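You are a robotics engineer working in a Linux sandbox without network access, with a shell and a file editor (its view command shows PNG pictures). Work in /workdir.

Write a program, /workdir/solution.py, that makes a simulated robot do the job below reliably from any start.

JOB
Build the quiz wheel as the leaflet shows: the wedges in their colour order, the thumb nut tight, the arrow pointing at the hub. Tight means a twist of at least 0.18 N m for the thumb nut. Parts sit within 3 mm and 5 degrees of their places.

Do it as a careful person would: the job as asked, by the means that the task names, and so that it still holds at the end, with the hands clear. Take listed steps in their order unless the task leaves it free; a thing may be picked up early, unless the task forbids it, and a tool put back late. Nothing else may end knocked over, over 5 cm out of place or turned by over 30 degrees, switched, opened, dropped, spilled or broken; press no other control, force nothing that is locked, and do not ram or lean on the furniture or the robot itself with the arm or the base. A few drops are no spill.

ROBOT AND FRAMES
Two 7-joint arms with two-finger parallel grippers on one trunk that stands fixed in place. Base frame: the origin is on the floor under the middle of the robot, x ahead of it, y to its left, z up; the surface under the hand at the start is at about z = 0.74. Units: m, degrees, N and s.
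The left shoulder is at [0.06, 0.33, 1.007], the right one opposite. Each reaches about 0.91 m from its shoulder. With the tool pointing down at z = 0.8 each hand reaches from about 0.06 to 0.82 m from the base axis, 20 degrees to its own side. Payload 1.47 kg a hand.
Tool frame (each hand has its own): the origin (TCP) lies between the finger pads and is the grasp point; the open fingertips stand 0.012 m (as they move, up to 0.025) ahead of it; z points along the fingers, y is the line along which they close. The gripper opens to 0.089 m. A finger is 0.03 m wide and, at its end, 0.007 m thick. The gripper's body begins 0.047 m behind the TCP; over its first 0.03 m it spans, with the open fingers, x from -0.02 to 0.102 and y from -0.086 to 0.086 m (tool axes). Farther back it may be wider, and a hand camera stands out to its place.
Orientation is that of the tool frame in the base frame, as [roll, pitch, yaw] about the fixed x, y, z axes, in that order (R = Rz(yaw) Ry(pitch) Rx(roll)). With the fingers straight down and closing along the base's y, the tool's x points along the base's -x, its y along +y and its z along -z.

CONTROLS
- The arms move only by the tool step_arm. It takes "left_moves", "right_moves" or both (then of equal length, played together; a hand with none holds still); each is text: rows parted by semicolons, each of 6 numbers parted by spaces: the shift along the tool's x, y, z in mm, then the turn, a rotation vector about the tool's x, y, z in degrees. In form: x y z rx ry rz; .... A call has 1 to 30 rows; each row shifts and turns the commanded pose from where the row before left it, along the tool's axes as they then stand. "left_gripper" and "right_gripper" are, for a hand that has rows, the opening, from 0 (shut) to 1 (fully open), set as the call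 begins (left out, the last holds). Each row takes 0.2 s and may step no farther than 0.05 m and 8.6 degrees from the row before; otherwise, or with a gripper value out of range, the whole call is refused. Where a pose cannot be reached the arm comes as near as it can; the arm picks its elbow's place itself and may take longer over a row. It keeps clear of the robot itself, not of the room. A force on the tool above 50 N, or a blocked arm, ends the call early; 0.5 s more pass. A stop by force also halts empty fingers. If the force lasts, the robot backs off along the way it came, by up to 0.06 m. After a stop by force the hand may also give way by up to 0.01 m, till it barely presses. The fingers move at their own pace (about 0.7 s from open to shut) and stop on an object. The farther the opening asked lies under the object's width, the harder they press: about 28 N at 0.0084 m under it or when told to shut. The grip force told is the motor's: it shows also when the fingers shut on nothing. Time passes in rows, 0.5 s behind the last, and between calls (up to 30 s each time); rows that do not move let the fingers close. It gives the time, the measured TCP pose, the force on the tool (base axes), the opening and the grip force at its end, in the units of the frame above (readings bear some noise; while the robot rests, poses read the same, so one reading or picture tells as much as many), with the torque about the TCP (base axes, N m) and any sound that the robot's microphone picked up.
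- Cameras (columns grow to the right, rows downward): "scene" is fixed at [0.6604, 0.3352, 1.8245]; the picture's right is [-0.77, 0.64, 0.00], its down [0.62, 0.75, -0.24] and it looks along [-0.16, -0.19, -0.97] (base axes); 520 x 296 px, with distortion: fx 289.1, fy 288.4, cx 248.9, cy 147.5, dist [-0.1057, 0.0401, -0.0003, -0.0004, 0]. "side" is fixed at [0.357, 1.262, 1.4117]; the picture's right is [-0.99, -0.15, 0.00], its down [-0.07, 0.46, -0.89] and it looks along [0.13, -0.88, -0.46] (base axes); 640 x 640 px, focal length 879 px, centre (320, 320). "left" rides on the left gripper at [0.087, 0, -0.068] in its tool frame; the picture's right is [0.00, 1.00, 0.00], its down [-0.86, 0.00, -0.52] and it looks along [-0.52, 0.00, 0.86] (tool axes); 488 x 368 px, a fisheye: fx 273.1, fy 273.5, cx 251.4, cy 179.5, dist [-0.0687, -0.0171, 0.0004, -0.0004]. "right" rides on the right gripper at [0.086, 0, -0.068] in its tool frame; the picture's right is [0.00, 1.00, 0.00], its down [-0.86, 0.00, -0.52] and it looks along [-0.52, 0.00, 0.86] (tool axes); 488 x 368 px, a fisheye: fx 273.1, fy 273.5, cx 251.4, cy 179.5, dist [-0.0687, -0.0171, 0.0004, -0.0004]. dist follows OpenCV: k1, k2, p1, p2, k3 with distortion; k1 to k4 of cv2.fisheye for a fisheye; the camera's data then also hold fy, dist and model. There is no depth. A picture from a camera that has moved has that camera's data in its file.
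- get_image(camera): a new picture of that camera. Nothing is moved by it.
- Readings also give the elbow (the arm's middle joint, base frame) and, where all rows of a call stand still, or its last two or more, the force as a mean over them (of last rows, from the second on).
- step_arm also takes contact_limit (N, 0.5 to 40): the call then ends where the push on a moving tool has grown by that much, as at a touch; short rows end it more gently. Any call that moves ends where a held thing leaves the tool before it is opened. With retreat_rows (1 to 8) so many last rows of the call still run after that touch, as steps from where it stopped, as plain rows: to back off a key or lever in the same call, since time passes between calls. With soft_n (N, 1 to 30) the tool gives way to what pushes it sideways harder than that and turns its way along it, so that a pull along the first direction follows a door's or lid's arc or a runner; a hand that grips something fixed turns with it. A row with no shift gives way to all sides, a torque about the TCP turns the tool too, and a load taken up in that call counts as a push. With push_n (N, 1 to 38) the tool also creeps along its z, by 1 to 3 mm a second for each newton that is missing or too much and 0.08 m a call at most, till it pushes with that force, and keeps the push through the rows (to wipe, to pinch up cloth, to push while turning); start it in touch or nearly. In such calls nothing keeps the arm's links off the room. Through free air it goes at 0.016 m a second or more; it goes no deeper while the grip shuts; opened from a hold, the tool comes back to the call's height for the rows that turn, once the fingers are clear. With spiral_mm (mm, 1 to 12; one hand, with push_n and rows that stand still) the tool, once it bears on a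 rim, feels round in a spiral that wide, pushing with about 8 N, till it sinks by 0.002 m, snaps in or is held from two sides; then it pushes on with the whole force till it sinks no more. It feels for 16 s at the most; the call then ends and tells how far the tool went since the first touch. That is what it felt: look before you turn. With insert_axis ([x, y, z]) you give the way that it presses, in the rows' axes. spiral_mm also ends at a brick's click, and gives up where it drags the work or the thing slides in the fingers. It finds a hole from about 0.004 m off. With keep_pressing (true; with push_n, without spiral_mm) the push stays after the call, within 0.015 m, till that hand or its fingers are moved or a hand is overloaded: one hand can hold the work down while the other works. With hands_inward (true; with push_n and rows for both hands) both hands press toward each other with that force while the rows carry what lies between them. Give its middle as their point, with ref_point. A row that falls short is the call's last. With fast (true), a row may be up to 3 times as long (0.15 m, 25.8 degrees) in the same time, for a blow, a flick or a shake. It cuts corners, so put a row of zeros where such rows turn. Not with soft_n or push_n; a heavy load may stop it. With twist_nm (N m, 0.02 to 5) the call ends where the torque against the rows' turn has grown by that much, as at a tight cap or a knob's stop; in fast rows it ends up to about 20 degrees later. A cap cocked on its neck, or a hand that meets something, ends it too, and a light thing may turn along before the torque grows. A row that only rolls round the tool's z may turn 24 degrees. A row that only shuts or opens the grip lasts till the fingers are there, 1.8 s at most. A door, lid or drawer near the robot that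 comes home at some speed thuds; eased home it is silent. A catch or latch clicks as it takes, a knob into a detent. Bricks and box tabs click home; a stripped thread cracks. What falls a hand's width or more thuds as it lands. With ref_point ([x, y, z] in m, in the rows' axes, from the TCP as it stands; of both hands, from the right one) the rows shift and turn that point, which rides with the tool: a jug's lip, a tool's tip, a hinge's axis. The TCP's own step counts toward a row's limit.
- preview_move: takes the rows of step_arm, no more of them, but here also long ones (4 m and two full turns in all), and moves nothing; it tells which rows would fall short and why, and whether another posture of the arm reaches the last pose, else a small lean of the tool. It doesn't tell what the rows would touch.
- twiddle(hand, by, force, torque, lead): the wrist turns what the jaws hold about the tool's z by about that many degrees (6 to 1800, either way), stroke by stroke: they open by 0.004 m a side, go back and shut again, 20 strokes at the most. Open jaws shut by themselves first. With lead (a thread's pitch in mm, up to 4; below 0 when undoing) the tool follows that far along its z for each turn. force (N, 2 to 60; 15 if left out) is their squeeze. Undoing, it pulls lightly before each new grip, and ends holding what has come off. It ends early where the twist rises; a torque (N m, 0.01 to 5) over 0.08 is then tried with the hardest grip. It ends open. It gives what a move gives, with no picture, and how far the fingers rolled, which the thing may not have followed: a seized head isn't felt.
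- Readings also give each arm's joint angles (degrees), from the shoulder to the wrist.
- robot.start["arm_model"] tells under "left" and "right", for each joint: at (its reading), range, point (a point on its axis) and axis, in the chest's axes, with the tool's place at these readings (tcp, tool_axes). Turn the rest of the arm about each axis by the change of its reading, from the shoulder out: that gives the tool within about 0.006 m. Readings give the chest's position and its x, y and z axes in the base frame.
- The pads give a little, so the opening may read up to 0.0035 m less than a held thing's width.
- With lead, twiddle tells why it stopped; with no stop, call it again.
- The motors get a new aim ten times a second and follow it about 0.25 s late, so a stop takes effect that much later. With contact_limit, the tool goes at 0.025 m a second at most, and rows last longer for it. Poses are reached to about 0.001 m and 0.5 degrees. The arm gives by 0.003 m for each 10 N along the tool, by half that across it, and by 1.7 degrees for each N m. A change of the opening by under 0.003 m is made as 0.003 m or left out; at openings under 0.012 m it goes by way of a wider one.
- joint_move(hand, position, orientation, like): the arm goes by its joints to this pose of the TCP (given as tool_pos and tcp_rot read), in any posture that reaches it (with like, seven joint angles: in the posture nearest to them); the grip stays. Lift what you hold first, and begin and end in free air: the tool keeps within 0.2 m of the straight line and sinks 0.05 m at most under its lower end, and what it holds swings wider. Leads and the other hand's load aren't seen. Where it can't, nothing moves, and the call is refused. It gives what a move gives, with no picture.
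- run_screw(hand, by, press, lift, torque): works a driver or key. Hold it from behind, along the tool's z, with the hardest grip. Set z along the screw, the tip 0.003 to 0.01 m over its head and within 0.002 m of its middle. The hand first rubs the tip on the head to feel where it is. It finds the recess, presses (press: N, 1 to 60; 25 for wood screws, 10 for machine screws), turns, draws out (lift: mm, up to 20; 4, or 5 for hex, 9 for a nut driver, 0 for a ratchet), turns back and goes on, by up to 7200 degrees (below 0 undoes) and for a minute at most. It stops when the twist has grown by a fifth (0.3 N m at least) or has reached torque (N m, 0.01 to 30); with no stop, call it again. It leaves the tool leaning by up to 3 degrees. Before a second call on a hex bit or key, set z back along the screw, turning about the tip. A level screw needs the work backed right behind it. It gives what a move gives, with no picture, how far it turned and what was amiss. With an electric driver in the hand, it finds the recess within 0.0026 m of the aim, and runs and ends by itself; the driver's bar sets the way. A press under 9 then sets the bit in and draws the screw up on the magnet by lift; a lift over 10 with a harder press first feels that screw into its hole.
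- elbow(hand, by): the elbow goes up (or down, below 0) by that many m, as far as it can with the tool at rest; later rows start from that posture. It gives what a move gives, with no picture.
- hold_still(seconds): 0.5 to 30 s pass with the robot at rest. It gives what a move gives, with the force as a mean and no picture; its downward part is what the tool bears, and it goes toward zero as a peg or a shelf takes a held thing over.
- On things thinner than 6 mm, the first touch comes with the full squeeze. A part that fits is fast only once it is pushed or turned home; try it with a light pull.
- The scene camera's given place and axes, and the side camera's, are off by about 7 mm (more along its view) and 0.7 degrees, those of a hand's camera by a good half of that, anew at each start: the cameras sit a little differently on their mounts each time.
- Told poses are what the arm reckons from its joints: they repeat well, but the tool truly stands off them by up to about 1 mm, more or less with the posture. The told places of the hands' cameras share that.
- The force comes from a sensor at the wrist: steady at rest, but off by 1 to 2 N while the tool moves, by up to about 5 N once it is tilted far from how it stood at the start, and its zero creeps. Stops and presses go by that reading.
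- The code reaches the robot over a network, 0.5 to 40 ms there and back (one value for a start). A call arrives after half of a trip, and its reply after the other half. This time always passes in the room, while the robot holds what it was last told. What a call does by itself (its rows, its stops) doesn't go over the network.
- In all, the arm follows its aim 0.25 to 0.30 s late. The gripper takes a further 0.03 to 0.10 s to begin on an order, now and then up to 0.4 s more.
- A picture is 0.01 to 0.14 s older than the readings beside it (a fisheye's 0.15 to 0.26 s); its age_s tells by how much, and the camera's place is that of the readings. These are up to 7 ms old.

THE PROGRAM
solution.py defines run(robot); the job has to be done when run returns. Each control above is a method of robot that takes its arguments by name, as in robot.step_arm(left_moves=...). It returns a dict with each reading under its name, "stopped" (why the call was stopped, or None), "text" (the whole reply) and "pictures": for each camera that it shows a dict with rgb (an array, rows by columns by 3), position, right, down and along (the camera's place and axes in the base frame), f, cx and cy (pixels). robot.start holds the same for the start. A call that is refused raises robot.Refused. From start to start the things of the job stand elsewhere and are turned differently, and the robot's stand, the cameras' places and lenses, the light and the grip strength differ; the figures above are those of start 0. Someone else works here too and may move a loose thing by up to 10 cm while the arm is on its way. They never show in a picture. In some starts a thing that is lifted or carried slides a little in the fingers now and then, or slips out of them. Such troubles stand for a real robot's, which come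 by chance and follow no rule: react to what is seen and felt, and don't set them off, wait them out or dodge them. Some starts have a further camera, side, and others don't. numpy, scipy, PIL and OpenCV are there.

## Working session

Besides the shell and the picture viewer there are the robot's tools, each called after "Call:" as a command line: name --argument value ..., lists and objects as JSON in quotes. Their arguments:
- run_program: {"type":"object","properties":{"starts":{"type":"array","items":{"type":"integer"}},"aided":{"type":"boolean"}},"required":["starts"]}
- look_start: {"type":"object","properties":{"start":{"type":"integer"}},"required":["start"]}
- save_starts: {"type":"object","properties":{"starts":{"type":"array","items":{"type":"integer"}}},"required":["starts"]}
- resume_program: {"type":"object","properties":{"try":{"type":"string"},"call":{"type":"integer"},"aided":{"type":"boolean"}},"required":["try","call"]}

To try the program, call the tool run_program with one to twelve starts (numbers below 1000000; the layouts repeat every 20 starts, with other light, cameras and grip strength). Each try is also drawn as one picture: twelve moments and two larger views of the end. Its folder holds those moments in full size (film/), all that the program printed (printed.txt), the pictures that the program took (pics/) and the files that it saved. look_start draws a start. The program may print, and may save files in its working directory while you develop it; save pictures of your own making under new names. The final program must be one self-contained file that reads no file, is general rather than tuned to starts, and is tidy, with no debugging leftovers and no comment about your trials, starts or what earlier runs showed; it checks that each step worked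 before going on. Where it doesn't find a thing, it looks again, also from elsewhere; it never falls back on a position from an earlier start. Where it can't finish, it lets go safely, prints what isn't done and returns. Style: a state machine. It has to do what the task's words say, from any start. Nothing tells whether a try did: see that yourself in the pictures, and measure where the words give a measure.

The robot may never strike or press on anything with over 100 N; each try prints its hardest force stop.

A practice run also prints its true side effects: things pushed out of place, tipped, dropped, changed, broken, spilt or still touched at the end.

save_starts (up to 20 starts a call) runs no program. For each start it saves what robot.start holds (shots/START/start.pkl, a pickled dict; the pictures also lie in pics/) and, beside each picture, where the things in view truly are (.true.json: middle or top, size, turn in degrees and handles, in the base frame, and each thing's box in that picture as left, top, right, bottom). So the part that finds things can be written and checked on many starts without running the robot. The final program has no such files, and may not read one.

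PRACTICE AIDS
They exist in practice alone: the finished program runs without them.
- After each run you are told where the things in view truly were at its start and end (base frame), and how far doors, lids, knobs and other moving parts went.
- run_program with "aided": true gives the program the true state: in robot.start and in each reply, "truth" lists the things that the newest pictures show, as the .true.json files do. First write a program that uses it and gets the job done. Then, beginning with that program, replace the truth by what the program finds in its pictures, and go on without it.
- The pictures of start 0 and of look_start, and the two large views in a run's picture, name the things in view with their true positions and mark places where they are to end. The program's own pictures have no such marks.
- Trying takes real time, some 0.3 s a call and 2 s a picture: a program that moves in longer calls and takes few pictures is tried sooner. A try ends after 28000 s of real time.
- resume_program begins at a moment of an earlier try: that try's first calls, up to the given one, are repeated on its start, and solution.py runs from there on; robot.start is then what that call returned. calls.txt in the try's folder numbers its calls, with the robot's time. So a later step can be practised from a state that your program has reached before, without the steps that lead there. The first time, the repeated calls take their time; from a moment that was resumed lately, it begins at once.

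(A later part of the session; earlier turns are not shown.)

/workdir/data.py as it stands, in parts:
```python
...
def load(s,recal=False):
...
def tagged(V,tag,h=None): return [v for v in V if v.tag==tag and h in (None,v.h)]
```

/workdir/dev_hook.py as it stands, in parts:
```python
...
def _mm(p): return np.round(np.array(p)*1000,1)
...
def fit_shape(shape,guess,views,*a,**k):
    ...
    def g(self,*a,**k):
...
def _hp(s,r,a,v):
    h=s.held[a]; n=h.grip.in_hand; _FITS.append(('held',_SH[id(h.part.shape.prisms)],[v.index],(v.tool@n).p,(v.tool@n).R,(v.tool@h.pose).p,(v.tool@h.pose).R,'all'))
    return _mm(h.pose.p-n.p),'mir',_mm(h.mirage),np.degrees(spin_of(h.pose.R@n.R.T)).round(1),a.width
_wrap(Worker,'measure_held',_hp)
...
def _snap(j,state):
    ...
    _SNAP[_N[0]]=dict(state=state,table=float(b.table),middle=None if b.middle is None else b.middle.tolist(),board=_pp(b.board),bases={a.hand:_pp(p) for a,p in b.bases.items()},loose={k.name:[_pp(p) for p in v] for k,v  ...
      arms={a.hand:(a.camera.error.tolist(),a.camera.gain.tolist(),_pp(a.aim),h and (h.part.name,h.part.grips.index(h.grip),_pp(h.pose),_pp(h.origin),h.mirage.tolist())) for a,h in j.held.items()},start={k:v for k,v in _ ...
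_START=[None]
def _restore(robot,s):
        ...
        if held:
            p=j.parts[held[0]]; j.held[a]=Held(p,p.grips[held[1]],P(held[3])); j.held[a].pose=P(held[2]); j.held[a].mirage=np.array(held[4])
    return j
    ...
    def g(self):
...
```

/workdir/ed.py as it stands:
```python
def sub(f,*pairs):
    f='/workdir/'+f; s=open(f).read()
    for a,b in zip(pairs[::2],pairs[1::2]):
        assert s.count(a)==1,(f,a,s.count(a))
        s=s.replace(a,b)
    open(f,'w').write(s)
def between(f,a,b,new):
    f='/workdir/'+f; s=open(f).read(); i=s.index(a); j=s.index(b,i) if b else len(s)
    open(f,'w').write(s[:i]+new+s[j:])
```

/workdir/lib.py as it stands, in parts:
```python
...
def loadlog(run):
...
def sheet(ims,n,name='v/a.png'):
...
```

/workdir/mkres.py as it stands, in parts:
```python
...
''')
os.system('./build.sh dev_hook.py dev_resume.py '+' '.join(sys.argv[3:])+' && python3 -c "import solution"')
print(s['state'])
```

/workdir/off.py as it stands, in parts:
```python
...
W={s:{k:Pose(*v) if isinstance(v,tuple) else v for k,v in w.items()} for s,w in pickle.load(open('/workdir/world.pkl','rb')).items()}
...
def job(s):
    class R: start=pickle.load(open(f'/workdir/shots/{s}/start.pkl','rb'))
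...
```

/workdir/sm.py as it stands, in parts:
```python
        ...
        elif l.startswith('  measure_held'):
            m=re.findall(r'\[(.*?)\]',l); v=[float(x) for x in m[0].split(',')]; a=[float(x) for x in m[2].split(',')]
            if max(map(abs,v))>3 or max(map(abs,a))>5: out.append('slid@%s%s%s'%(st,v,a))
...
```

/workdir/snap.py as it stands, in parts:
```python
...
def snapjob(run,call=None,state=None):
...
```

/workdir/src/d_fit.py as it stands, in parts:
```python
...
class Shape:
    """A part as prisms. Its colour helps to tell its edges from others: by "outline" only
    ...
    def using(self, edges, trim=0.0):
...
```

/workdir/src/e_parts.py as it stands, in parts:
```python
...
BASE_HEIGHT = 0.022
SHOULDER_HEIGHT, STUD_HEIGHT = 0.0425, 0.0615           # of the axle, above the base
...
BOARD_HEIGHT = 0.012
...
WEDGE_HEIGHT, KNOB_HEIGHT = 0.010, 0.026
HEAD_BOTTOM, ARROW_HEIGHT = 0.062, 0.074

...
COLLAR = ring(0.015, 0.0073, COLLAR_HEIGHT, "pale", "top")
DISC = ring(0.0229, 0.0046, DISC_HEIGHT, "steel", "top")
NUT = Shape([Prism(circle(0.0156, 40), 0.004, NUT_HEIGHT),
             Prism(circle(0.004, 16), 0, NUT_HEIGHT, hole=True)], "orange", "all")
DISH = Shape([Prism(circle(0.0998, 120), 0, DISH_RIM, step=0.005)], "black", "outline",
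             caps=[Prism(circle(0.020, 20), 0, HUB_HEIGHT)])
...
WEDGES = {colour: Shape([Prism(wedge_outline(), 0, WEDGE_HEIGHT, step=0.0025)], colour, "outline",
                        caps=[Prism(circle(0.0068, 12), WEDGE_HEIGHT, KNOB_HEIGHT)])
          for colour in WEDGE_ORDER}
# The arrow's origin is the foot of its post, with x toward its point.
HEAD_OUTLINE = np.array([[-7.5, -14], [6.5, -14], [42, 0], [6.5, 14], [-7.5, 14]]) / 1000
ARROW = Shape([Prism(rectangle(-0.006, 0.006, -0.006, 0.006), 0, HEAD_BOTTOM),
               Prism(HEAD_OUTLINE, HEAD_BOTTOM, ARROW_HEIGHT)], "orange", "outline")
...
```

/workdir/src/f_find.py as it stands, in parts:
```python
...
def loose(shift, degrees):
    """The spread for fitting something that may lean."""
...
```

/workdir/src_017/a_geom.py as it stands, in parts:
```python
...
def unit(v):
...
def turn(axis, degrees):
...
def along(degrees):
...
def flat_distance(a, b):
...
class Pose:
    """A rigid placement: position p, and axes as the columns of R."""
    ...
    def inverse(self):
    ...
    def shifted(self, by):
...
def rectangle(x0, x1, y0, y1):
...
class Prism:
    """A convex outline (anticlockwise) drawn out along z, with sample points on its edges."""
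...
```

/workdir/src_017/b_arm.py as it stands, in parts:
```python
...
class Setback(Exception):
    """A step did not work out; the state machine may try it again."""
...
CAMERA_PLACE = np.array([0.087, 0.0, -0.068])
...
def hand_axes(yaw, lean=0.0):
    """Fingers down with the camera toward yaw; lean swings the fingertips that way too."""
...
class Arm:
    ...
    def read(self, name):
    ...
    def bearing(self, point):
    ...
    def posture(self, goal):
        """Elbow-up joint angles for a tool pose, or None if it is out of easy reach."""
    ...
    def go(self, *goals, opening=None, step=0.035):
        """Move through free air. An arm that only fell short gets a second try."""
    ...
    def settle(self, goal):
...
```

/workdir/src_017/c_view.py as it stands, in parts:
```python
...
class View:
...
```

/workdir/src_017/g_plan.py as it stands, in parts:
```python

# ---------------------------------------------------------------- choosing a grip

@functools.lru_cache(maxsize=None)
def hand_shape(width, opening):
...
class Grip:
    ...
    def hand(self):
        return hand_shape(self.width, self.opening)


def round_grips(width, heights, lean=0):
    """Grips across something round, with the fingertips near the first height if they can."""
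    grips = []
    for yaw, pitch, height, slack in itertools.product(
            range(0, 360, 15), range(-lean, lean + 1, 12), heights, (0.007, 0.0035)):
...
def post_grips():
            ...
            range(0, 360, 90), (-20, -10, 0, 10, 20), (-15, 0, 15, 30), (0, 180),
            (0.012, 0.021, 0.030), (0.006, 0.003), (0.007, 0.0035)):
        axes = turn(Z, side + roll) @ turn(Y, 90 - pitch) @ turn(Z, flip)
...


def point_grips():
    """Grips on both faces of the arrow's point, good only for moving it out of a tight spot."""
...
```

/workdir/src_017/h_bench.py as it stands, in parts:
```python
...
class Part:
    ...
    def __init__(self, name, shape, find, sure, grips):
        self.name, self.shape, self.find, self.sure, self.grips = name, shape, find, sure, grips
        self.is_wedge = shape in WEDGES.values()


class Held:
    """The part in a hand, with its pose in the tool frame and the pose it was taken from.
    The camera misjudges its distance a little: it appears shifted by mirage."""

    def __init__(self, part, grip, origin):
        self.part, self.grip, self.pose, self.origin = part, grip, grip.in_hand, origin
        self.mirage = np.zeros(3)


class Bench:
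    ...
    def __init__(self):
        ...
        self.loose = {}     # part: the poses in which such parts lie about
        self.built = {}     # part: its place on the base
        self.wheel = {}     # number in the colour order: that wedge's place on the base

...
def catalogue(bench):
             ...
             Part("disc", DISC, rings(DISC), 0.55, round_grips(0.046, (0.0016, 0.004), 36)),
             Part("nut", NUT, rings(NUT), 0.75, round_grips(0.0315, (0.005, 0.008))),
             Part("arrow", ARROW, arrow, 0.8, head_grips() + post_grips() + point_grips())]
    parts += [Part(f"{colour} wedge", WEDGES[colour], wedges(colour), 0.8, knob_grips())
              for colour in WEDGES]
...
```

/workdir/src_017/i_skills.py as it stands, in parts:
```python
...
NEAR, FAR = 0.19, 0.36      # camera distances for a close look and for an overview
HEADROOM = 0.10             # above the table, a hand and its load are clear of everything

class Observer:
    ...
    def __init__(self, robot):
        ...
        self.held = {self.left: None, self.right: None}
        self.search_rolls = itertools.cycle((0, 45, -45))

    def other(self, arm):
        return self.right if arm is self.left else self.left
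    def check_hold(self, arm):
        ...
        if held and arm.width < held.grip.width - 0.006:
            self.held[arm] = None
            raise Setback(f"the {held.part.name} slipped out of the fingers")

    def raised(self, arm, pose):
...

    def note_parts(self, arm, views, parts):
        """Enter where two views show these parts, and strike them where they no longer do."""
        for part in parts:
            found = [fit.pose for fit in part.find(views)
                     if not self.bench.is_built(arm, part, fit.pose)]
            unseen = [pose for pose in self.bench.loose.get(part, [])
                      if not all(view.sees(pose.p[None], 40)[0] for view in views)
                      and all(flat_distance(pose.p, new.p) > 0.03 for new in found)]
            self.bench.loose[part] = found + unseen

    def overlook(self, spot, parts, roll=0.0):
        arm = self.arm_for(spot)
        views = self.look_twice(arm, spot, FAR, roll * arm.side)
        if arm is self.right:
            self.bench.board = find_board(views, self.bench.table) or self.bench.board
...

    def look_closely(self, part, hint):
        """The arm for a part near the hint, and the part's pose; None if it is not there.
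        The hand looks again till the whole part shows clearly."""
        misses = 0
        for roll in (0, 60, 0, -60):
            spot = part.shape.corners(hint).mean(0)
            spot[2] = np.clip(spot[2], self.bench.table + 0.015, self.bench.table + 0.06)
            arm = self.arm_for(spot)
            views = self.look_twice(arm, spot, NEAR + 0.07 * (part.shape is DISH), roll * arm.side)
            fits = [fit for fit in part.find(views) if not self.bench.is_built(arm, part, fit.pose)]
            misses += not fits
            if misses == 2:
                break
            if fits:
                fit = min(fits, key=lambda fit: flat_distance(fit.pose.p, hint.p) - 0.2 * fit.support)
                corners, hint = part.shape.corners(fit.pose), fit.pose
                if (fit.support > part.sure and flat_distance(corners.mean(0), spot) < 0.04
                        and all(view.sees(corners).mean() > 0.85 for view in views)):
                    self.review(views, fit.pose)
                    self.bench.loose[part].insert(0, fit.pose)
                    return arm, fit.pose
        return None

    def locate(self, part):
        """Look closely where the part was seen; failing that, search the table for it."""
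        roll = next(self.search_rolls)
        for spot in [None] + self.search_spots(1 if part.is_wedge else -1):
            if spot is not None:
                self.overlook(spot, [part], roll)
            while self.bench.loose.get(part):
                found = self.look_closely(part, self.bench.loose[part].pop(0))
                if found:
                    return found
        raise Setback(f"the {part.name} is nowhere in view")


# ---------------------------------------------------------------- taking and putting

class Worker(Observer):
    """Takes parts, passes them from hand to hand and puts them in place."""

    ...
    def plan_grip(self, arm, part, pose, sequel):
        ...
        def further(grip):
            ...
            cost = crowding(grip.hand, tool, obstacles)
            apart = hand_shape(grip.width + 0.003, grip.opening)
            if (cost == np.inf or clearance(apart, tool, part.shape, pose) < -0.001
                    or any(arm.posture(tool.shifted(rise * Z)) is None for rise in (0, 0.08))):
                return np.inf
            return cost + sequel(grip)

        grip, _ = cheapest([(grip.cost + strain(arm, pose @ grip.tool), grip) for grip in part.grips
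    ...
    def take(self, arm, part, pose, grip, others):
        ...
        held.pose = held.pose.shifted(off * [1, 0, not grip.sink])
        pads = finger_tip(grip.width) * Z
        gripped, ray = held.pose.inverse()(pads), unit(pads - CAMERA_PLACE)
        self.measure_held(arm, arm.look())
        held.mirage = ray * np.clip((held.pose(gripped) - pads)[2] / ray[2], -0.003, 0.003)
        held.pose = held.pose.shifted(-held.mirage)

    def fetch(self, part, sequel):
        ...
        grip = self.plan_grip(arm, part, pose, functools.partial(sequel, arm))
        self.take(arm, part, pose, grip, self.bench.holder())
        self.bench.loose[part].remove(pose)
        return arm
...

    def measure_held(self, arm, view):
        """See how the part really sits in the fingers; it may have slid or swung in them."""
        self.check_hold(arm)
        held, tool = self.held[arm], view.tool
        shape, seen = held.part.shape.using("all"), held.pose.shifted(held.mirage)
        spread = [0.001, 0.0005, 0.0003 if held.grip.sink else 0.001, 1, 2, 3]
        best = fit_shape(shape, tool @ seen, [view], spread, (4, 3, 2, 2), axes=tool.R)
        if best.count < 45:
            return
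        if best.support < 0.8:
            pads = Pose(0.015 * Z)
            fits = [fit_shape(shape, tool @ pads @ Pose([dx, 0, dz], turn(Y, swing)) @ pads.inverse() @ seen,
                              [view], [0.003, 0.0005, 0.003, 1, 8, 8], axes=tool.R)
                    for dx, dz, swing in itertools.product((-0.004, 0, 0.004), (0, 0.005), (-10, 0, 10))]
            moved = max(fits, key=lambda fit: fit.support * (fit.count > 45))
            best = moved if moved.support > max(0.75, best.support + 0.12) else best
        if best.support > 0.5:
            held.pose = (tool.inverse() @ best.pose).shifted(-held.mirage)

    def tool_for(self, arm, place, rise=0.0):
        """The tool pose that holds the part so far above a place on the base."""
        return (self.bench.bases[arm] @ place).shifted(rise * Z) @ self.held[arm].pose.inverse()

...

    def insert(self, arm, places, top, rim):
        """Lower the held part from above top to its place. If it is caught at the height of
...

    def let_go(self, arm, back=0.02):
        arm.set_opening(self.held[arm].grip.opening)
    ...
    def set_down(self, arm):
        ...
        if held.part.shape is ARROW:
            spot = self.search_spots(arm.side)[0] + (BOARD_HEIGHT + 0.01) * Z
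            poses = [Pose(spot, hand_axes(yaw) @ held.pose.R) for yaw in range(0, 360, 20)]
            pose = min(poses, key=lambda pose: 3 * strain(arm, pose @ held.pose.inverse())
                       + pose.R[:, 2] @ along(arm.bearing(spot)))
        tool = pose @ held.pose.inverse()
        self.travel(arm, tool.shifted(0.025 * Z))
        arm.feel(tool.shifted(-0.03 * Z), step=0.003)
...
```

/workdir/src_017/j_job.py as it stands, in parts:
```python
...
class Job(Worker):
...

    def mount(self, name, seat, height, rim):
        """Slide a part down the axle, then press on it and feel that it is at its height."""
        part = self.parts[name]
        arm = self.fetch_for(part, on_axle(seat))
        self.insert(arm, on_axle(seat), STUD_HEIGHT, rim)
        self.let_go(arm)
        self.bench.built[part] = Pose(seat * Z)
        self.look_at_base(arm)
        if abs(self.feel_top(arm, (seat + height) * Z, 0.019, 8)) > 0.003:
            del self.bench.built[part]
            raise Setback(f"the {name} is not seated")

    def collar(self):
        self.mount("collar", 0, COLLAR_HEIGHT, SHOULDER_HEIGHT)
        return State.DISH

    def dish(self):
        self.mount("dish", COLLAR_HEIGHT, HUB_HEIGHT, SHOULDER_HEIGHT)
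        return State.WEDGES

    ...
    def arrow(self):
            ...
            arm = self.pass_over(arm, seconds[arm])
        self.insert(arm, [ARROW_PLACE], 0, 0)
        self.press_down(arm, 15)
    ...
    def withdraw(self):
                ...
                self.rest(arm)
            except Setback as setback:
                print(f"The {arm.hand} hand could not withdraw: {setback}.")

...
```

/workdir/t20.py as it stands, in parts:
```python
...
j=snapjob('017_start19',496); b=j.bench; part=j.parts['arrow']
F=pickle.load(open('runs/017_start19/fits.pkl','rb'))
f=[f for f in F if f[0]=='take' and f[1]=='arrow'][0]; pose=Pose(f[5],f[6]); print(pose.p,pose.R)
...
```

```bash
cd /workdir; cat > t27.py <<'E'
__name__='x'; exec(open('t24.py').read())
def A(d):
    d=np.array(d)/1000
    return Shape([Prism(rectangle(-d[0],d[0],-d[0],d[0]),0,d[1]),Prism(np.array([[-d[2],-d[3]],[d[4],-d[3]],[d[5],0],[d[4],d[3]],[-d[2],d[3]]]),d[1],.074)],'orange','all')
for d in ([6,62,8,14,6,42],[6,62,7.5,14,6.5,42],[6,62.3,7,13.55,6.5,41.4],[6,62.3,7.2,13.7,6.5,41.6]):
  for t in (0,.0002,.0004):
    for e in ('all','outline'):
        report('%s %s %s'%(d,t,e),variant([.003,.0005,.003,1,2,3],A(d),e,trim=t),('arrow',))
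E
python3 t27.py; cat t9.py | head -30
```

```text
[6, 62, 8, 14, 6, 42] 0 all| arro x-1.9~0.8 z+1.6~1.0 s0.83 
[6, 62, 8, 14, 6, 42] 0 outline| arro x-1.5~1.3 z+1.2~1.0 s0.86 
[6, 62, 8, 14, 6, 42] 0.0002 all| arro x-1.1~0.9 z+0.7~1.0 s0.77 
[6, 62, 8, 14, 6, 42] 0.0002 outline| arro x-0.3~1.6 z+0.1~1.1 s0.82 
[6, 62, 8, 14, 6, 42] 0.0004 all| arro x-0.2~1.0 z-0.3~1.0 s0.71 
[6, 62, 8, 14, 6, 42] 0.0004 outline| arro x+0.4~1.9 z-0.7~1.1 s0.73 
[6, 62, 7.5, 14, 6.5, 42] 0 all| arro x-1.7~0.7 z+1.4~0.9 s0.83 
[6, 62, 7.5, 14, 6.5, 42] 0 outline| arro x-1.3~1.3 z+1.1~0.9 s0.86 
[6, 62, 7.5, 14, 6.5, 42] 0.0002 all| arro x-0.9~0.8 z+0.5~0.9 s0.79 
[6, 62, 7.5, 14, 6.5, 42] 0.0002 outline| arro x-0.1~1.6 z+0.0~1.0 s0.83 
[6, 62, 7.5, 14, 6.5, 42] 0.0004 all| arro x-0.2~0.9 z-0.4~1.0 s0.71 
[6, 62, 7.5, 14, 6.5, 42] 0.0004 outline| arro x+0.6~1.9 z-0.8~1.0 s0.74 
[6, 62.3, 7, 13.55, 6.5, 41.4] 0 all| arro x-0.3~0.6 z-0.1~1.1 s0.84 
[6, 62.3, 7, 13.55, 6.5, 41.4] 0 outline| arro x+0.0~1.0 z-0.4~1.0 s0.83 
[6, 62.3, 7, 13.55, 6.5, 41.4] 0.0002 all| arro x+0.7~0.5 z-1.2~1.1 s0.81 
[6, 62.3, 7, 13.55, 6.5, 41.4] 0.0002 outline| arro x+1.2~1.2 z-1.5~1.1 s0.79 
[6, 62.3, 7, 13.55, 6.5, 41.4] 0.0004 all| arro x+1.5~0.6 z-2.0~1.1 s0.76 
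[6, 62.3, 7, 13.55, 6.5, 41.4] 0.0004 outline| arro x+2.2~1.3 z-2.5~1.3 s0.76 
[6, 62.3, 7.2, 13.7, 6.5, 41.6] 0 all| arro x-0.8~0.6 z+0.4~1.0 s0.84 
[6, 62.3, 7.2, 13.7, 6.5, 41.6] 0 outline| arro x-0.4~1.1 z+0.1~0.9 s0.85 
[6, 62.3, 7.2, 13.7, 6.5, 41.6] 0.0002 all| arro x+0.3~0.6 z-0.6~1.0 s0.81 
[6, 62.3, 7.2, 13.7, 6.5, 41.6] 0.0002 outline| arro x+0.8~1.3 z-1.0~1.1 s0.80 
[6, 62.3, 7.2, 13.7, 6.5, 41.6] 0.0004 all| arro x+1.2~0.6 z-1.7~1.1 s0.76 
[6, 62.3, 7.2, 13.7, 6.5, 41.6] 0.0004 outline| arro x+1.8~1.4 z-2.0~1.2 s0.75 
exec(open('data.py').read())
ims=[]; W={}
for s in sorted(RUNS):
    V,T,b=load(s); tb=b.p[2]-BASE_HEIGHT; ov=tagged(V,'over','right'); p=find_board(ov,tb); n='arrow pointer'; tr=T[n][0]
    W[s]=dict(base=b,board=p,table=tb)
    for k,sh in (('bearing collar',COLLAR),('hub disc',DISC),('thumb nut',NUT)): W[s][k]=find_rings(tagged(V,k),tb,sh)[0].pose
    W[s]['wheel dish']=find_dish(tagged(V,'wheel dish'),tb)[0].pose
    oth=[(HOLDER,p@HOLDER_PLACE),(NUT,W[s]['thumb nut'])]
    line='%2d t%2d yaw %.0f'%(s,tr['tilt'],p.yaw)
    for vs in (ov,tagged(V,n)):
        t=time.time(); F=find_arrow(vs,tb,oth); line+=' || %.1fs'%(time.time()-t)
        for x in F[:3]: line+=' %s t%.0f s%.2f n%d;'%(np.round((x.pose([.017,0,.037])-tr['centre'])*1000,1),x.pose.tilt,x.support,x.count)
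    if F:
        W[s][n]=F[0].pose; ims+=[draw(v,[(ARROW,F[0].pose)],z=2,box=120,others=oth) for v in vs]
    print(line)
sheet(ims,6)
pickle.dump({s:{k:(v.p,v.R) if isinstance(v,Pose) else v for k,v in w.items()} for s,w in W.items()},open('world.pkl','wb'))
```

```bash
cd /workdir; cp world.pkl /tmp/world.bak; python3 t9.py | cut -c1-170; python3 - <<'E'
from ed import *
sub('src/e_parts.py',
'np.array([[-7.5, -14], [6.5, -14], [42, 0], [6.5, 14], [-7.5, 14]]) / 1000',
'np.array([[-7, -13.6], [6.5, -13.6], [41.4, 0], [6.5, 13.6], [-7, 13.6]]) / 1000',
'HEAD_BOTTOM, ARROW_HEIGHT = 0.062, 0.074','HEAD_BOTTOM, ARROW_HEIGHT = 0.0623, 0.074')
E
python3 t9.py | cut -c1-170
```

```text
 0 t99 yaw -1 || 1.8s [ 1.1  0.3 -0.4] t98 s0.98 n224; || 1.9s [ 0.1  0.3 -1.3] t99 s0.97 n271;
 1 t96 yaw 5 || 1.7s [-0.9  0.7  0.2] t95 s0.94 n240; || 1.9s [-0.9 -0.6 -2.1] t96 s0.91 n272;
 2 t59 yaw 4 || 3.0s [ 25.4 -14.4  40.5] t150 s0.72 n88; || 1.8s [-0.4  0.2 -1.3] t59 s0.94 n267;
 3 t 2 yaw -3 || 1.6s [ 1.  -1.1  0.5] t2 s0.96 n147; || 1.8s [ 0.4 -0.9 -2.1] t1 s0.98 n170;
 4 t29 yaw -0 || 1.7s [16.8 16.3  7.7] t136 s0.51 n128; || 1.9s [-0.   0.2 -0.3] t28 s0.94 n193;
 5 t83 yaw 1 || 1.9s [-0.3  0.3 -0. ] t84 s0.98 n268; || 2.1s [-0.5 -0.6 -1.1] t82 s0.95 n271;
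 7 t 2 yaw 2 || 1.8s [ 0.   0.5 -1.1] t1 s0.94 n121; || 2.0s [-0.5 -1.  -1. ] t1 s0.93 n166;
 8 t72 yaw -0 || 2.3s [-0.   0.8 -1.5] t70 s0.91 n266; || 2.0s [-0.8 -0.6 -1.8] t71 s0.93 n280;
10 t72 yaw -2 || 2.2s [-0.2 -0.6 -2.1] t71 s0.95 n263; || 2.6s [ 0.1  0.3 -1.7] t71 s0.96 n269;
11 t 2 yaw -0 || 2.1s [-0.4  1.  -0.1] t2 s0.93 n130; || 2.4s [-0.4  0.1  0.5] t1 s0.94 n166;
12 t96 yaw -3 || 2.0s [ 0.1 -1.  -0.4] t95 s0.93 n243; || 3.0s [-1.1 -0.5 -1.6] t96 s0.95 n272;
15 t90 yaw -0 || 2.2s [ 0.6  0.4 -1.1] t90 s0.92 n262; || 2.5s [-0.2 -0.7 -1.7] t89 s0.92 n275;
16 t72 yaw 0 || 2.8s [ 0.5  0.5 -0.3] t71 s0.96 n264; || 2.8s [ 0.3  0.6 -1.9] t71 s0.96 n264;
17 t97 yaw 3 || 2.7s [-0.9  1.6 -3.2] t94 s0.92 n271; || 3.3s [-0.4 -0.1 -1.8] t97 s0.93 n272;
 0 t99 yaw -1 || 2.9s [ 1.   0.3 -0.1] t99 s0.99 n224; || 2.7s [ 0.   0.3 -1.3] t99 s0.97 n270;
 1 t96 yaw 5 || 2.9s [-1.   0.7  0.4] t96 s0.95 n241; || 2.4s [-1.  -0.6 -2.1] t96 s0.91 n271;
 2 t59 yaw 4 || 3.9s [ 26.7 -15.3  42.6] t151 s0.72 n88; || 2.6s [-0.3  0.2 -1.3] t58 s0.93 n267;
 3 t 2 yaw -3 || 2.2s [ 0.9 -1.   0.7] t1 s0.97 n148; || 2.3s [ 0.5 -0.8 -1.6] t1 s0.93 n172;
 4 t29 yaw -0 || 2.3s || 2.2s [ 0.1  0.2 -0.2] t28 s0.95 n195;
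 5 t83 yaw 1 || 2.7s [-0.4  0.4  0. ] t84 s0.99 n266; || 2.7s [-0.4 -0.5 -1.1] t83 s0.92 n263;
 7 t 2 yaw 2 || 2.3s [-0.   0.6 -1.3] t1 s0.96 n124; || 2.9s [-0.3 -0.9 -0.6] t1 s0.91 n167;
 8 t72 yaw -0 || 2.9s [-0.   0.8 -1.4] t70 s0.91 n267; || 2.6s [-0.7 -0.5 -1.6] t71 s0.91 n279;
10 t72 yaw -2 || 2.8s [-0.1 -0.7 -1.7] t70 s0.96 n262; || 3.0s [ 0.   0.3 -1.8] t70 s0.95 n268;
11 t 2 yaw -0 || 1.8s [-0.3  1.1  0.4] t1 s0.94 n132; || 2.1s [-0.3  0.1  0.9] t1 s0.96 n173;
12 t96 yaw -3 || 2.2s [ 0.  -1.  -0.4] t96 s0.94 n242; || 2.5s [-1.2 -0.4 -1.6] t96 s0.94 n271;
15 t90 yaw -0 || 2.3s [ 0.5  0.5 -0.9] t91 s0.91 n263; || 2.0s [-0.  -0.7 -1.6] t89 s0.88 n275;
16 t72 yaw 0 || 1.9s [ 0.6  0.6 -0.1] t70 s0.97 n261; || 2.1s [ 0.3  0.6 -1.8] t71 s0.96 n263;
17 t97 yaw 3 || 1.9s [-0.9  1.6 -2.9] t95 s0.92 n271; || 2.1s [-0.5 -0.1 -1.7] t98 s0.94 n271;
```

```bash
cd /workdir; python3 - <<'E'
from ed import *
sub('src/h_bench.py',
'''    """The part in a hand, with its pose in the tool frame and the pose it was taken from.
    The camera misjudges its distance a little: it appears shifted by mirage."""''','''    """The part in a hand, with its pose in the tool frame and the pose it was taken from."""''',
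'''        self.mirage = np.zeros(3)
''','',
'''        self.is_wedge = shape in WEDGES.values()
''','''        self.is_wedge = shape in WEDGES.values()
        bevel = 0.0004 * (shape in (COLLAR, DISC, NUT))
        self.as_held = shape if self.is_wedge else shape.using("all", bevel)
''')
sub('src/i_skills.py',
'''        pads = finger_tip(grip.width) * Z
        gripped, ray = held.pose.inverse()(pads), unit(pads - CAMERA_PLACE)
        self.measure_held(arm, arm.look())
        held.mirage = ray * np.clip((held.pose(gripped) - pads)[2] / ray[2], -0.003, 0.003)
        held.pose = held.pose.shifted(-held.mirage)
''','')
between('src/i_skills.py','    def measure_held','    def tool_for','''    def measure_held(self, arm, view):
        """See how the part really sits in the fingers; it may have slid or swung in them."""
        self.check_hold(arm)
        held, tool = self.held[arm], view.tool
        shape = held.part.as_held
        slide = 0.003 if held.part.shape is ARROW else 0.001
        best = fit_shape(shape, tool @ held.pose, [view], [slide, 0.0005, slide, 1, 2, 3],
                         (4, 3, 2, 2), axes=tool.R)
        if best.count < 45:
            return
        if best.support < 0.8:
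            pads = Pose(0.015 * Z)
            guesses = [pads @ Pose([dx, 0, dz], turn(Y, swing)) @ pads.inverse() @ held.pose
                       for dx, dz, swing in itertools.product((-0.004, 0, 0.004), (0, 0.005), (-10, 0, 10))]
            fits = [fit_shape(shape, tool @ guess, [view], [0.003, 0.0005, 0.003, 1, 8, 8], axes=tool.R)
                    for guess in guesses]
            moved = max(fits, key=lambda fit: fit.support * (fit.count > 45))
            best = moved if moved.support > max(0.7, best.support + 0.12) else best
        if best.support > 0.5:
            held.pose = tool.inverse() @ best.pose

''')
sub('dev_hook.py',"'mir',_mm(h.mirage),","",",h.mirage.tolist())",")","; j.held[a].mirage=np.array(held[4])","")
sub('sm.py',"a=[float(x) for x in m[2].split(',')]","a=[float(x) for x in m[-1].split(',')]")
E
cat snap.py t14.py; ./tr.sh 017_start19 'STATE ARROW' 200 | head -12
```

```text
exec(open('/workdir/off.py').read())
def snapjob(run,call=None,state=None):
    S=pickle.load(open(f'/workdir/runs/{run}/snap.pkl','rb'))
    if call is None: call=max(k for k in S if state in (None,S[k]['state']))
    s=S[call]; n=int(run.split('start')[1].split('_')[0])
    class R: start=pickle.load(open(f'/workdir/shots/{n%20}/start.pkl','rb'))
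    for k,v in s['start'].items(): R.start[k]=v
    j=Job(R); b=j.bench; P=lambda q:q and Pose(*q)
    b.table=s['table']; b.middle=np.array(s['middle']); b.board=P(s['board']); b.bases={getattr(j,h):P(p) for h,p in s['bases'].items()}
    b.loose={j.parts[k]:[P(p) for p in v] for k,v in s['loose'].items()}; b.built={j.parts[k]:P(p) for k,p in s['built'] if k in('collar','dish','disc','nut','arrow')}; b.wheel={(k if isinstance(k,int) else i-2):P(p) for i,(k,p) in enumerate(s['built']) if k not in('collar','dish','disc','nut','arrow')}
    for h,(e,g,aim,held) in s['arms'].items():
        a=getattr(j,h); a.camera.error=np.array(e); a.camera.gain=np.array(g); a.aim=P(aim)
        if held:
            p=j.parts[held[0]]; j.held[a]=Held(p,p.grips[held[1]],P(held[3])); j.held[a].pose=P(held[2])
    return j
exec(open('off.py').read())
for s in W:
    self=j=job(s); part=j.parts['arrow']; pose=W[s]['arrow pointer']; j.bench.loose={part:[pose]}; t=time.time()
    heads = {arm: {grip: self.placing(arm, grip, grip.in_hand, [ARROW_PLACE])[1] for grip in part.grips if grip.kind == "head"} for arm in self.held}
    seconds = {self.other(arm): sorted(((grip.cost + cost, grip) for grip, cost in costs.items()), key=lambda pair: pair[0])[:4] for arm, costs in heads.items()}
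    def sequel(grip,arm=j.right):
        if grip.kind == "post": return min(self.passing(arm, grip, grip.in_hand, seconds[arm])[1], REGRIP_COST)
        return min(heads[arm].get(grip, np.inf), REGRIP_COST)
    try: g=j.plan_grip(j.right,part,pose,sequel)
    except Setback as e: print(s,e); continue
    T=pose@g.tool
    print(s,'tilt %.0f'%pose.tilt,g.kind,'cost %.1f seq %.1f lean %.0f roll %.0f open %.0f'%(g.cost,sequel(g),180-T.tilt,j.right.roll(T),(g.opening-g.width)*1000),'cam.z %.2f appr'%g.tool.R[2,0],g.tool.R[:,2],'z %.0f'%(g.tool([0,0,finger_tip(g.width)])[2]*1000),'%.1fs'%(time.time()-t),end=' ')
    if g.kind=='post' and sequel(g)<12:
        (p,g2),c=j.passing(j.right,g,g.in_hand,seconds[j.right])
        print('| clear %.0f'%(1000*clearance(g.hand,g.in_hand.inverse(),g2.hand,g2.tool)),g2.tool.R[:,0],j.right.posture(p@g.in_hand.inverse()).round()[4:],j.left.posture(p@g2.tool).round()[4:],'leans %.0f %.0f'%(180-(p@g.in_hand.inverse()).tilt,180-(p@g2.tool).tilt),end='')
    print()
STATE ARROW call 496 t 935.0
#98  look_closely call 506 cpu 2.4 ('arrow', '[ 279.9 -511.6  745.1] yaw 47.2 tilt 82.3')
  plan_grip call 506 cpu 0.9 ('point', 'cost 6.3 lean 16 roll 81 open 19')
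#99   fit take arrow sup 0.95 n103 moved [-0.2 -0.2 -0.5] [-0.2 -0.2  0. ]
   call 512 step_arm right {'contact_limit': 4} -> row 9 (right): touch [ 241.5 -460.7  788.5] F [0.4, -1.3, 0.5] T [0.18, 0.02, 0.02] w 0.0183 t 962.3
  take SETBACK something is in the fingers' way at the arrow
SETBACK ARROW something is in the fingers' way at the arrow
#100   fit follow_base group2 sup 0.86 n274 moved [-0.4 -0.2 -0. ] [0. 0. 0.]
  follow_wheel call 518 cpu 0.7 {0: '-0.5/-0.5', 1: '-0.4/-0.8', 2: '-0.8/-0.0', 3: '-0.8/0.5', 4: '-1.5/0.2', 5: '0.2/-0.6', 6: '-0.5/0.1', 7: '-0.6/-1.0'}
STATE ARROW call 518 t 973.0
#102  look_closely call 528 cpu 3.4 ('arrow', '[ 280.  -511.8  745.2] yaw 47.2 tilt 82.6')
  plan_grip call 528 cpu 0.9 ('point', 'cost 6.3 lean 16 roll 81 open 19')
```

```bash
cd /workdir; ls runs/017_start19; python3 - <<'E'
exec(open('data.py').read())
V,_,_=loadlog('runs/017_start19')
import re
L=open('runs/017_start19/trace.txt').read()
i=L.index('STATE ARROW'); idx=[int(x) for x in re.findall(r'look #(\d+)',L[i:])][:5]; print(idx)
sheet([cv2.resize(np.clip(V[k].raw[:,:,::-1]*1.2,0,255).astype(np.uint8),None,fx=1.5,fy=1.5) for k in idx[:2]],2)
E
```

```text
calls.txt
film
film.png
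fits.pkl
log.pkl
pics
printed.txt
snap.pkl
solution.py
trace.txt
[97, 98, 99, 100, 101]
```

View /workdir/v/a.png

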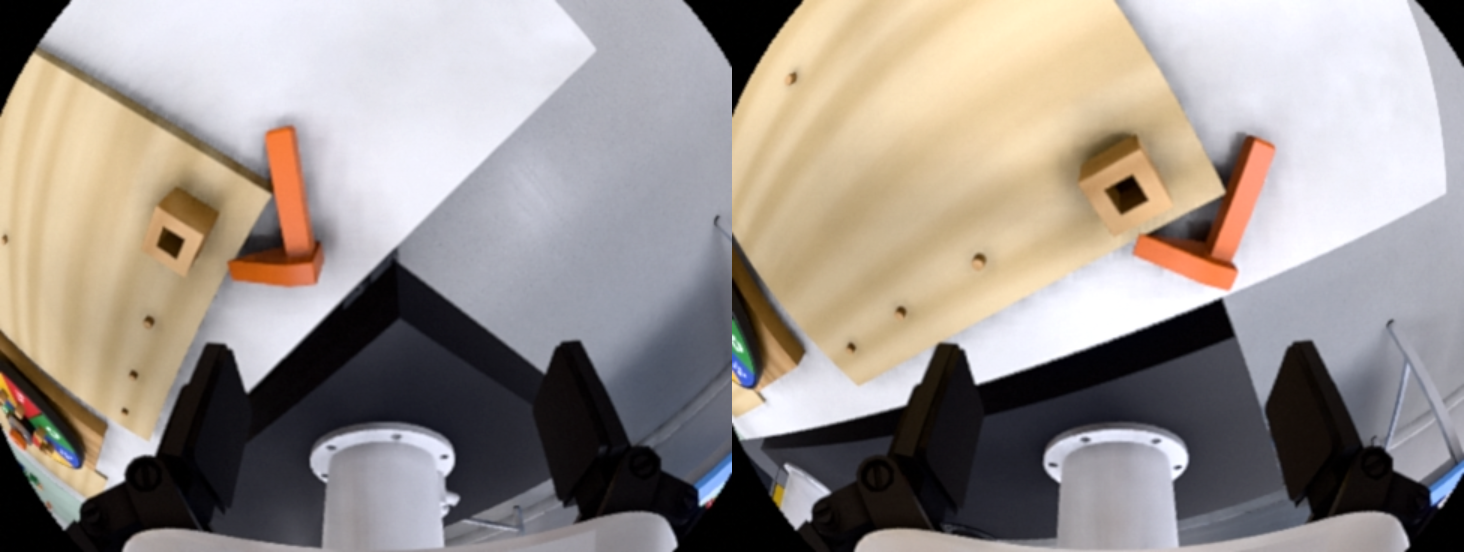

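```bash
cd /workdir; python3 - <<'E'
from ed import *
sub('src/g_plan.py',"(0.012, 0.021, 0.030), (0.006, 0.003)","(0.005, 0.012, 0.021, 0.030), (0.006, 0.003)")
between('src/g_plan.py','def point_grips',None,'''def moving_grips():
    """Grips on the two faces of the arrow's point, or on its foot and head, good only for
    moving it out of a tight spot."""
    pinches = [([x, 0, HEAD_BOTTOM + 0.006], 0.012, 5 + x * 50) for x in (0.023, 0.028)]
    pinches.append(([0, 0, ARROW_HEIGHT / 2], ARROW_HEIGHT, 6))
    return [Grip(Pose(middle, turn(Z, side) @ turn(X, 90) @ turn(Z, flip)) @ Pose(depth * Z),
                 width, slack, cost - depth * 200, "moving")
            for (middle, width, cost), side, flip, depth, slack in itertools.product(
                pinches, range(0, 360, 15), (0, 180), (0.006, 0.002), (0.007, 0.0035))]
''')
sub('src/h_bench.py','point_grips()','moving_grips()',
'''        self.built = {}     # part: its place on the base
''','''        self.fallen = {}    # part: the spot over which it left the fingers
        self.built = {}     # part: its place on the base
''',
'rings(NUT), 0.75','rings(NUT), 0.7','ARROW, arrow, 0.8','ARROW, arrow, 0.72','wedges(colour), 0.8,','wedges(colour), 0.72,')
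sub('src/i_skills.py',
'''        self.search_rolls = itertools.cycle((0, 45, -45))
''','''        self.search_rolls = itertools.cycle((0, 45, -45))
        self.failed_grips = []
''',
'''            self.held[arm] = None
            raise Setback(f"the {held.part.name} slipped''','''            self.held[arm] = None
            self.bench.fallen[held.part] = np.r_[arm.tool.p[:2], self.bench.table]
            raise Setback(f"the {held.part.name} slipped''')
between('src/i_skills.py','    def note_parts','    def overlook','''    def note_parts(self, arm, views, parts):
        """Enter where two views show these parts, newcomers first, and strike them where they
        no longer do."""
        for part in parts:
            known = self.bench.loose.get(part, [])
            found = [fit.pose for fit in part.find(views)
                     if not self.bench.is_built(arm, part, fit.pose)][:3]
            found.sort(key=lambda new: any(flat_distance(pose.p, new.p) < 0.01 for pose in known))
            unseen = [pose for pose in known
                      if not all(view.sees(pose.p[None], 40)[0] for view in views)
                      and all(flat_distance(pose.p, new.p) > 0.03 for new in found)]
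            self.bench.loose[part] = found + unseen

''')
between('src/i_skills.py','    def look_closely','\n\n# ------','''    def look_closely(self, part, hint):
        """The arm for a part near the hint, and the part's pose; None if it is not there.
        The hand looks again, from other sides, till the whole part shows clearly."""
        arm, misses, good_views = self.arm_for(hint.p), 0, []
        for roll in (0, 60, -60, 0):
            spot = part.shape.corners(hint).mean(0)
            spot[2] = np.clip(spot[2], self.bench.table + 0.015, self.bench.table + 0.06)
            views = self.look_twice(arm, spot, NEAR + 0.07 * (part.shape is DISH), roll * arm.side)
            fits = [fit for fit in part.find(views) if not self.bench.is_built(arm, part, fit.pose)]
            misses += not fits
            if misses == 2:
                break
            if not fits:
                continue
            fit = min(fits, key=lambda fit: flat_distance(fit.pose.p, hint.p) - 0.2 * fit.support)
            corners, hint = part.shape.corners(fit.pose), fit.pose
            if (flat_distance(corners.mean(0), spot) > 0.04
                    or any(view.sees(corners).mean() < 0.85 for view in views)):
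                continue
            good_views = good_views[-2:] + views
            if len(good_views) > 2 and fit.support < CLEAR:
                fit = fit_shape(part.shape, hint, good_views, loose(0.003, 6), (4, 3, 2, 2), self.bench.holder())
            if fit.support > (CLEAR if len(good_views) == 2 else part.sure):
                self.review(views, fit.pose)
                self.bench.loose[part].insert(0, fit.pose)
                return arm, fit.pose
        return None

    def locate(self, part):
        """Look closely where the part fell or was seen; failing that, search the table for it."""
        roll = next(self.search_rolls)
        for spot in [self.bench.fallen.pop(part, None)] + self.search_spots(1 if part.is_wedge else -1):
            if spot is not None:
                self.overlook(spot, [part], roll)
            while self.bench.loose.get(part):
                found = self.look_closely(part, self.bench.loose[part].pop(0))
                if found:
                    return found
        raise Setback(f"the {part.name} is nowhere in view")
''')
sub('src/i_skills.py',
'''HEADROOM = 0.10 ''','''CLEAR = 0.8                 # the support that makes a second close look needless
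HEADROOM = 0.10 ''',
'''            apart = hand_shape(grip.width + 0.003, grip.opening)
            if (cost == np.inf or clearance(apart, tool, part.shape, pose) < -0.001
                    or any(arm.posture(tool.shifted(rise * Z)) is None for rise in (0, 0.08))):
                return np.inf
            return cost + sequel(grip)
''','''            if (cost == np.inf or grip.fouls(part.shape)
                    or any(arm.posture(tool.shifted(rise * Z)) is None for rise in (0, 0.08))):
                return np.inf
            failures = sum(np.linalg.norm(tool.p - other.p) < 0.01 and abs(tool.R[:, 1] @ other.R[:, 1]) > 0.9
                           for other in self.failed_grips)
            return cost + 4 * failures + sequel(grip)
''',
'''        self.take(arm, part, pose, grip, self.bench.holder())
''','''        self.failed_grips.append(pose @ grip.tool)
        self.take(arm, part, pose, grip, self.bench.holder())
        self.failed_grips.pop()
''',
'''            poses = [Pose(spot, hand_axes(yaw) @ held.pose.R) for yaw in range(0, 360, 20)]
''','''            poses = [Pose(spot, hand_axes(yaw) @ held.pose.R) @ Pose(-ARROW_HEIGHT / 2 * Z)
                     for yaw in range(0, 360, 20)]
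''',
'''            spot = self.search_spots(arm.side)[0] + (BOARD_HEIGHT + 0.01) * Z
''','''            spot = self.search_spots(arm.side)[0] + BOARD_HEIGHT * Z
''',
'''                       + pose.R[:, 2] @ along(arm.bearing(spot)))
''','''                       + pose.R[:, 2] @ along(arm.bearing(spot)))
            pose = pose.shifted((spot[2] - ARROW.corners(pose)[:, 2].min()) * Z)
''')
sub('src/g_plan.py','''        return hand_shape(self.width, self.opening)
''','''        return hand_shape(self.width, self.opening)

    def fouls(self, shape):
        """Whether the hand would meet the part itself anywhere but at the pads."""
        return any(clearance(hand_shape(width, self.opening), self.tool, shape, Pose()) < least
                   for width, least in ((self.width + 0.003, -0.001), (self.opening, 0.0012)))
''')
between('src/i_skills.py','    def insert','    def let_go','''    def lower(self, arm, place, force):
        """Lower the held part toward its place till it bears; gives its height over the base."""
        arm.feel(arm.aim.shifted((place.p[2] - 0.003 - self.held_place(arm).p[2]) * Z), force=force)
        self.check_hold(arm)
        return self.held_place(arm).p[2]

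    def thread_on(self, arm, places, rim):
        """Lower a ring over the axle. If it is caught at the height of a rim, feel round for the hole."""
        place = self.aim_at(arm, places, STUD_HEIGHT)
        for _ in range(3):
            if self.lower(arm, place, 5) < rim - 0.006:
                return
            self.press_down(arm, 10, spiral_mm=5)
        raise Setback(f"the {self.held[arm].part.name} does not go onto the axle")

    def plug_in(self, arm, place):
        """Lower the arrow's post into the socket. Where it lands on the base instead, the touch
        tells how far along its line of sight the camera misjudged the post's foot."""
        held = self.held[arm]
        self.aim_at(arm, [place], 0)
        for dx, dy in ((0, 0), (0.0015, 0), (-0.0015, 0), (0, 0.0015), (0, -0.0015), (0, 0)):
            height = self.lower(arm, place, 4)
            if height < place.p[2] + 0.004:
                return
            if abs(height) < 0.004:
                ray = held.pose.p - CAMERA_PLACE
                held.pose = held.pose.shifted(-ray * height / (arm.tool.R @ ray)[2])
            arm.go(arm.aim.shifted((0.004 - self.held_place(arm).p[2]) * Z))
            arm.settle(self.tool_for(arm, place @ Pose([dx, dy, 0]), 0.004 - place.p[2]))
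        raise Setback("the arrow does not go into its socket")

''')
between('src/j_job.py','    def mount','    def collar','''    def mount(self, name, seat, height, rim):
        """Slide a part down the axle, then press on it and feel that it is at its height.
        One that leaves the fingers right over the axle may well have fallen into place."""
        bench, part = self.bench, self.parts[name]
        arm = self.fetch_for(part, on_axle(seat))
        try:
            self.thread_on(arm, on_axle(seat), rim)
            self.let_go(arm)
        except Setback:
            if self.held[arm] or flat_distance(arm.tool.p, bench.bases[arm].p) > 0.015:
                raise
        bench.built[part] = Pose(seat * Z)
        self.look_at_base(arm)
        if abs(self.feel_top(arm, (seat + height) * Z, 0.019, 8)) > 0.003:
            del bench.built[part]
            bench.fallen[part] = bench.bases[arm](-BASE_HEIGHT * Z)
            raise Setback(f"the {name} is not seated")

''')
sub('src/j_job.py','self.insert(arm, [ARROW_PLACE], 0, 0)','self.plug_in(arm, ARROW_PLACE)',
'except Setback as setback:\n                setbacks += 1','except (Setback, ValueError) as setback:\n                setbacks += 1')
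E
cat off.py; cat > t28.py <<'E'
# arrow planner on snapshots / world
exec(open('snap.py').read())
def plan(j,pose,lab):
    self=j; part=j.parts['arrow']; j.bench.loose={part:[pose]}; t=time.time()
    heads = {arm: {grip: self.placing(arm, grip, grip.in_hand, [ARROW_PLACE])[1] for grip in part.grips if grip.kind == "head"} for arm in self.held}
    seconds = {self.other(arm): sorted(((grip.cost + cost, grip) for grip, cost in costs.items()), key=lambda pair: pair[0])[:4] for arm, costs in heads.items()}
    def sequel(grip,arm=j.right):
        if grip.kind == "post": return min(self.passing(arm, grip, grip.in_hand, seconds[arm])[1], REGRIP_COST)
        return min(heads[arm].get(grip, np.inf), REGRIP_COST)
    s=''
    for k in range(2):
        try: g=j.plan_grip(j.right,part,pose,sequel)
        except Setback as e: s+=str(e); break
        T=pose@g.tool; j.failed_grips.append(T)
        s+=' | %s c%.1f seq %.1f lean %.0f roll %.0f w%.0f+%.0f z %.0f clr %.1f'%(g.kind,g.cost,sequel(g),180-T.tilt,j.right.roll(T),g.width*1000,(g.opening-g.width)*1000,g.tool([0,0,finger_tip(g.width)])[2]*1000,1000*min(clearance(g.hand,T,*o) for o in j.bench.obstacles(j.right,pose)))
    print(lab,'tilt %.0f'%pose.tilt,s,'%.0fs'%(time.time()-t))
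j=snapjob('017_start19',518); plan(j,j.bench.loose[j.parts['arrow']][0],'19')
for s in W: plan(job(s),W[s]['arrow pointer'],s)
E
python3 t28.py
```

```text
exec(open('/workdir/data.py').read())
for f in sorted(glob.glob('/workdir/src/[h-z]_*.py')): exec(compile(open(f).read(),f,'exec'))
W={s:{k:Pose(*v) if isinstance(v,tuple) else v for k,v in w.items()} for s,w in pickle.load(open('/workdir/world.pkl','rb')).items()}
NM={'bearing collar':'collar','hub disc':'disc','thumb nut':'nut','wheel dish':'dish','arrow pointer':'arrow'}
def job(s):
    class R: start=pickle.load(open(f'/workdir/shots/{s}/start.pkl','rb'))
    j=Job(R); w=W[s]; b=j.bench
    b.table=w['table']; b.middle=w['base']([.015,0,-.022]); b.board=w['board']; b.bases={j.left:w['base'],j.right:w['base']}
    b.loose={j.parts[n]:[w[k]] for k,n in NM.items()}
    return j
19 tilt 82  | post c2.2 seq 6.3 lean 8 roll -3 w12+7 z 5 clr 1.4 | post c2.2 seq 6.3 lean 8 roll -3 w12+7 z 5 clr 1.4 5s
0 tilt 99  | post c2.5 seq 5.3 lean 49 roll 28 w12+14 z 21 clr 0.8 | post c3.7 seq 4.9 lean 54 roll 22 w12+7 z 29 clr 1.0 10s
1 tilt 96  | post c3.5 seq 5.0 lean 50 roll 45 w12+7 z 30 clr 1.3 | post c3.5 seq 5.0 lean 50 roll 45 w12+7 z 30 clr 1.3 5s
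2 tilt 58  | post c3.0 seq 5.4 lean 25 roll 158 w12+14 z 29 clr 1.6 | head c1.0 seq 12.0 lean 18 roll -11 w28+14 z 59 clr 10.2 4s
3 tilt 1  | head c0.0 seq 0.0 lean 1 roll -75 w28+14 z 56 clr 30.0 | head c0.0 seq 0.0 lean 1 roll -75 w28+14 z 56 clr 30.0 2s
4 tilt 28  | head c0.0 seq 0.0 lean 28 roll -132 w28+14 z 56 clr 8.2 | head c0.0 seq 0.0 lean 28 roll -132 w28+14 z 56 clr 8.2 3s
5 tilt 83  | post c1.4 seq 4.9 lean 14 roll 2 w12+14 z 20 clr 0.6 | post c1.4 seq 4.9 lean 14 roll 2 w12+14 z 20 clr 0.6 30s
7 tilt 1  | head c0.0 seq 0.0 lean 1 roll -78 w28+14 z 56 clr 30.0 | head c0.0 seq 0.0 lean 1 roll -78 w28+14 z 56 clr 30.0 2s
8 tilt 71  | post c1.4 seq 4.9 lean 12 roll 44 w12+14 z 20 clr 1.8 | post c2.1 seq 4.9 lean 4 roll 40 w12+14 z 10 clr 2.5 35s
10 tilt 70 there is no way to grip the arrow as it lies 3s
11 tilt 1  | head c0.0 seq 0.0 lean 1 roll -80 w28+14 z 56 clr 30.0 | head c0.0 seq 0.0 lean 1 roll -80 w28+14 z 56 clr 30.0 2s
12 tilt 96  | moving c4.8 seq 12.0 lean 11 roll -64 w74+14 z 37 clr 1.1 | moving c4.8 seq 12.0 lean 11 roll -64 w74+14 z 37 clr 1.1 5s
15 tilt 89  | post c2.5 seq 5.9 lean 9 roll 101 w12+14 z 21 clr 0.9 | post c3.1 seq 5.9 lean 9 roll 103 w12+14 z 5 clr 0.6 19s
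16 tilt 71 there is no way to grip the arrow as it lies 1s
17 tilt 98  | post c3.1 seq 5.3 lean 8 roll 37 w12+14 z 5 clr 0.9 | post c3.7 seq 8.5 lean 22 roll 36 w12+14 z 7 clr 2.9 13s
```

```bash
cd /workdir; python3 - <<'E'
exec(open('data.py').read())
ims=[]
for s in (10,16,12,0):
    V,T,b=load(s); v=tagged(V,'arrow pointer')[0]; c=v.project(np.array(T['arrow pointer'][0]['centre']))
    ims.append(cv2.resize(cv2.getRectSubPix(np.clip(v.raw[:,:,::-1]*1.2,0,255).astype(np.uint8),(200,200),tuple(map(float,c))),None,fx=2,fy=2,interpolation=cv2.INTER_CUBIC))
sheet(ims,4)
E
```

```text
(no output)
```

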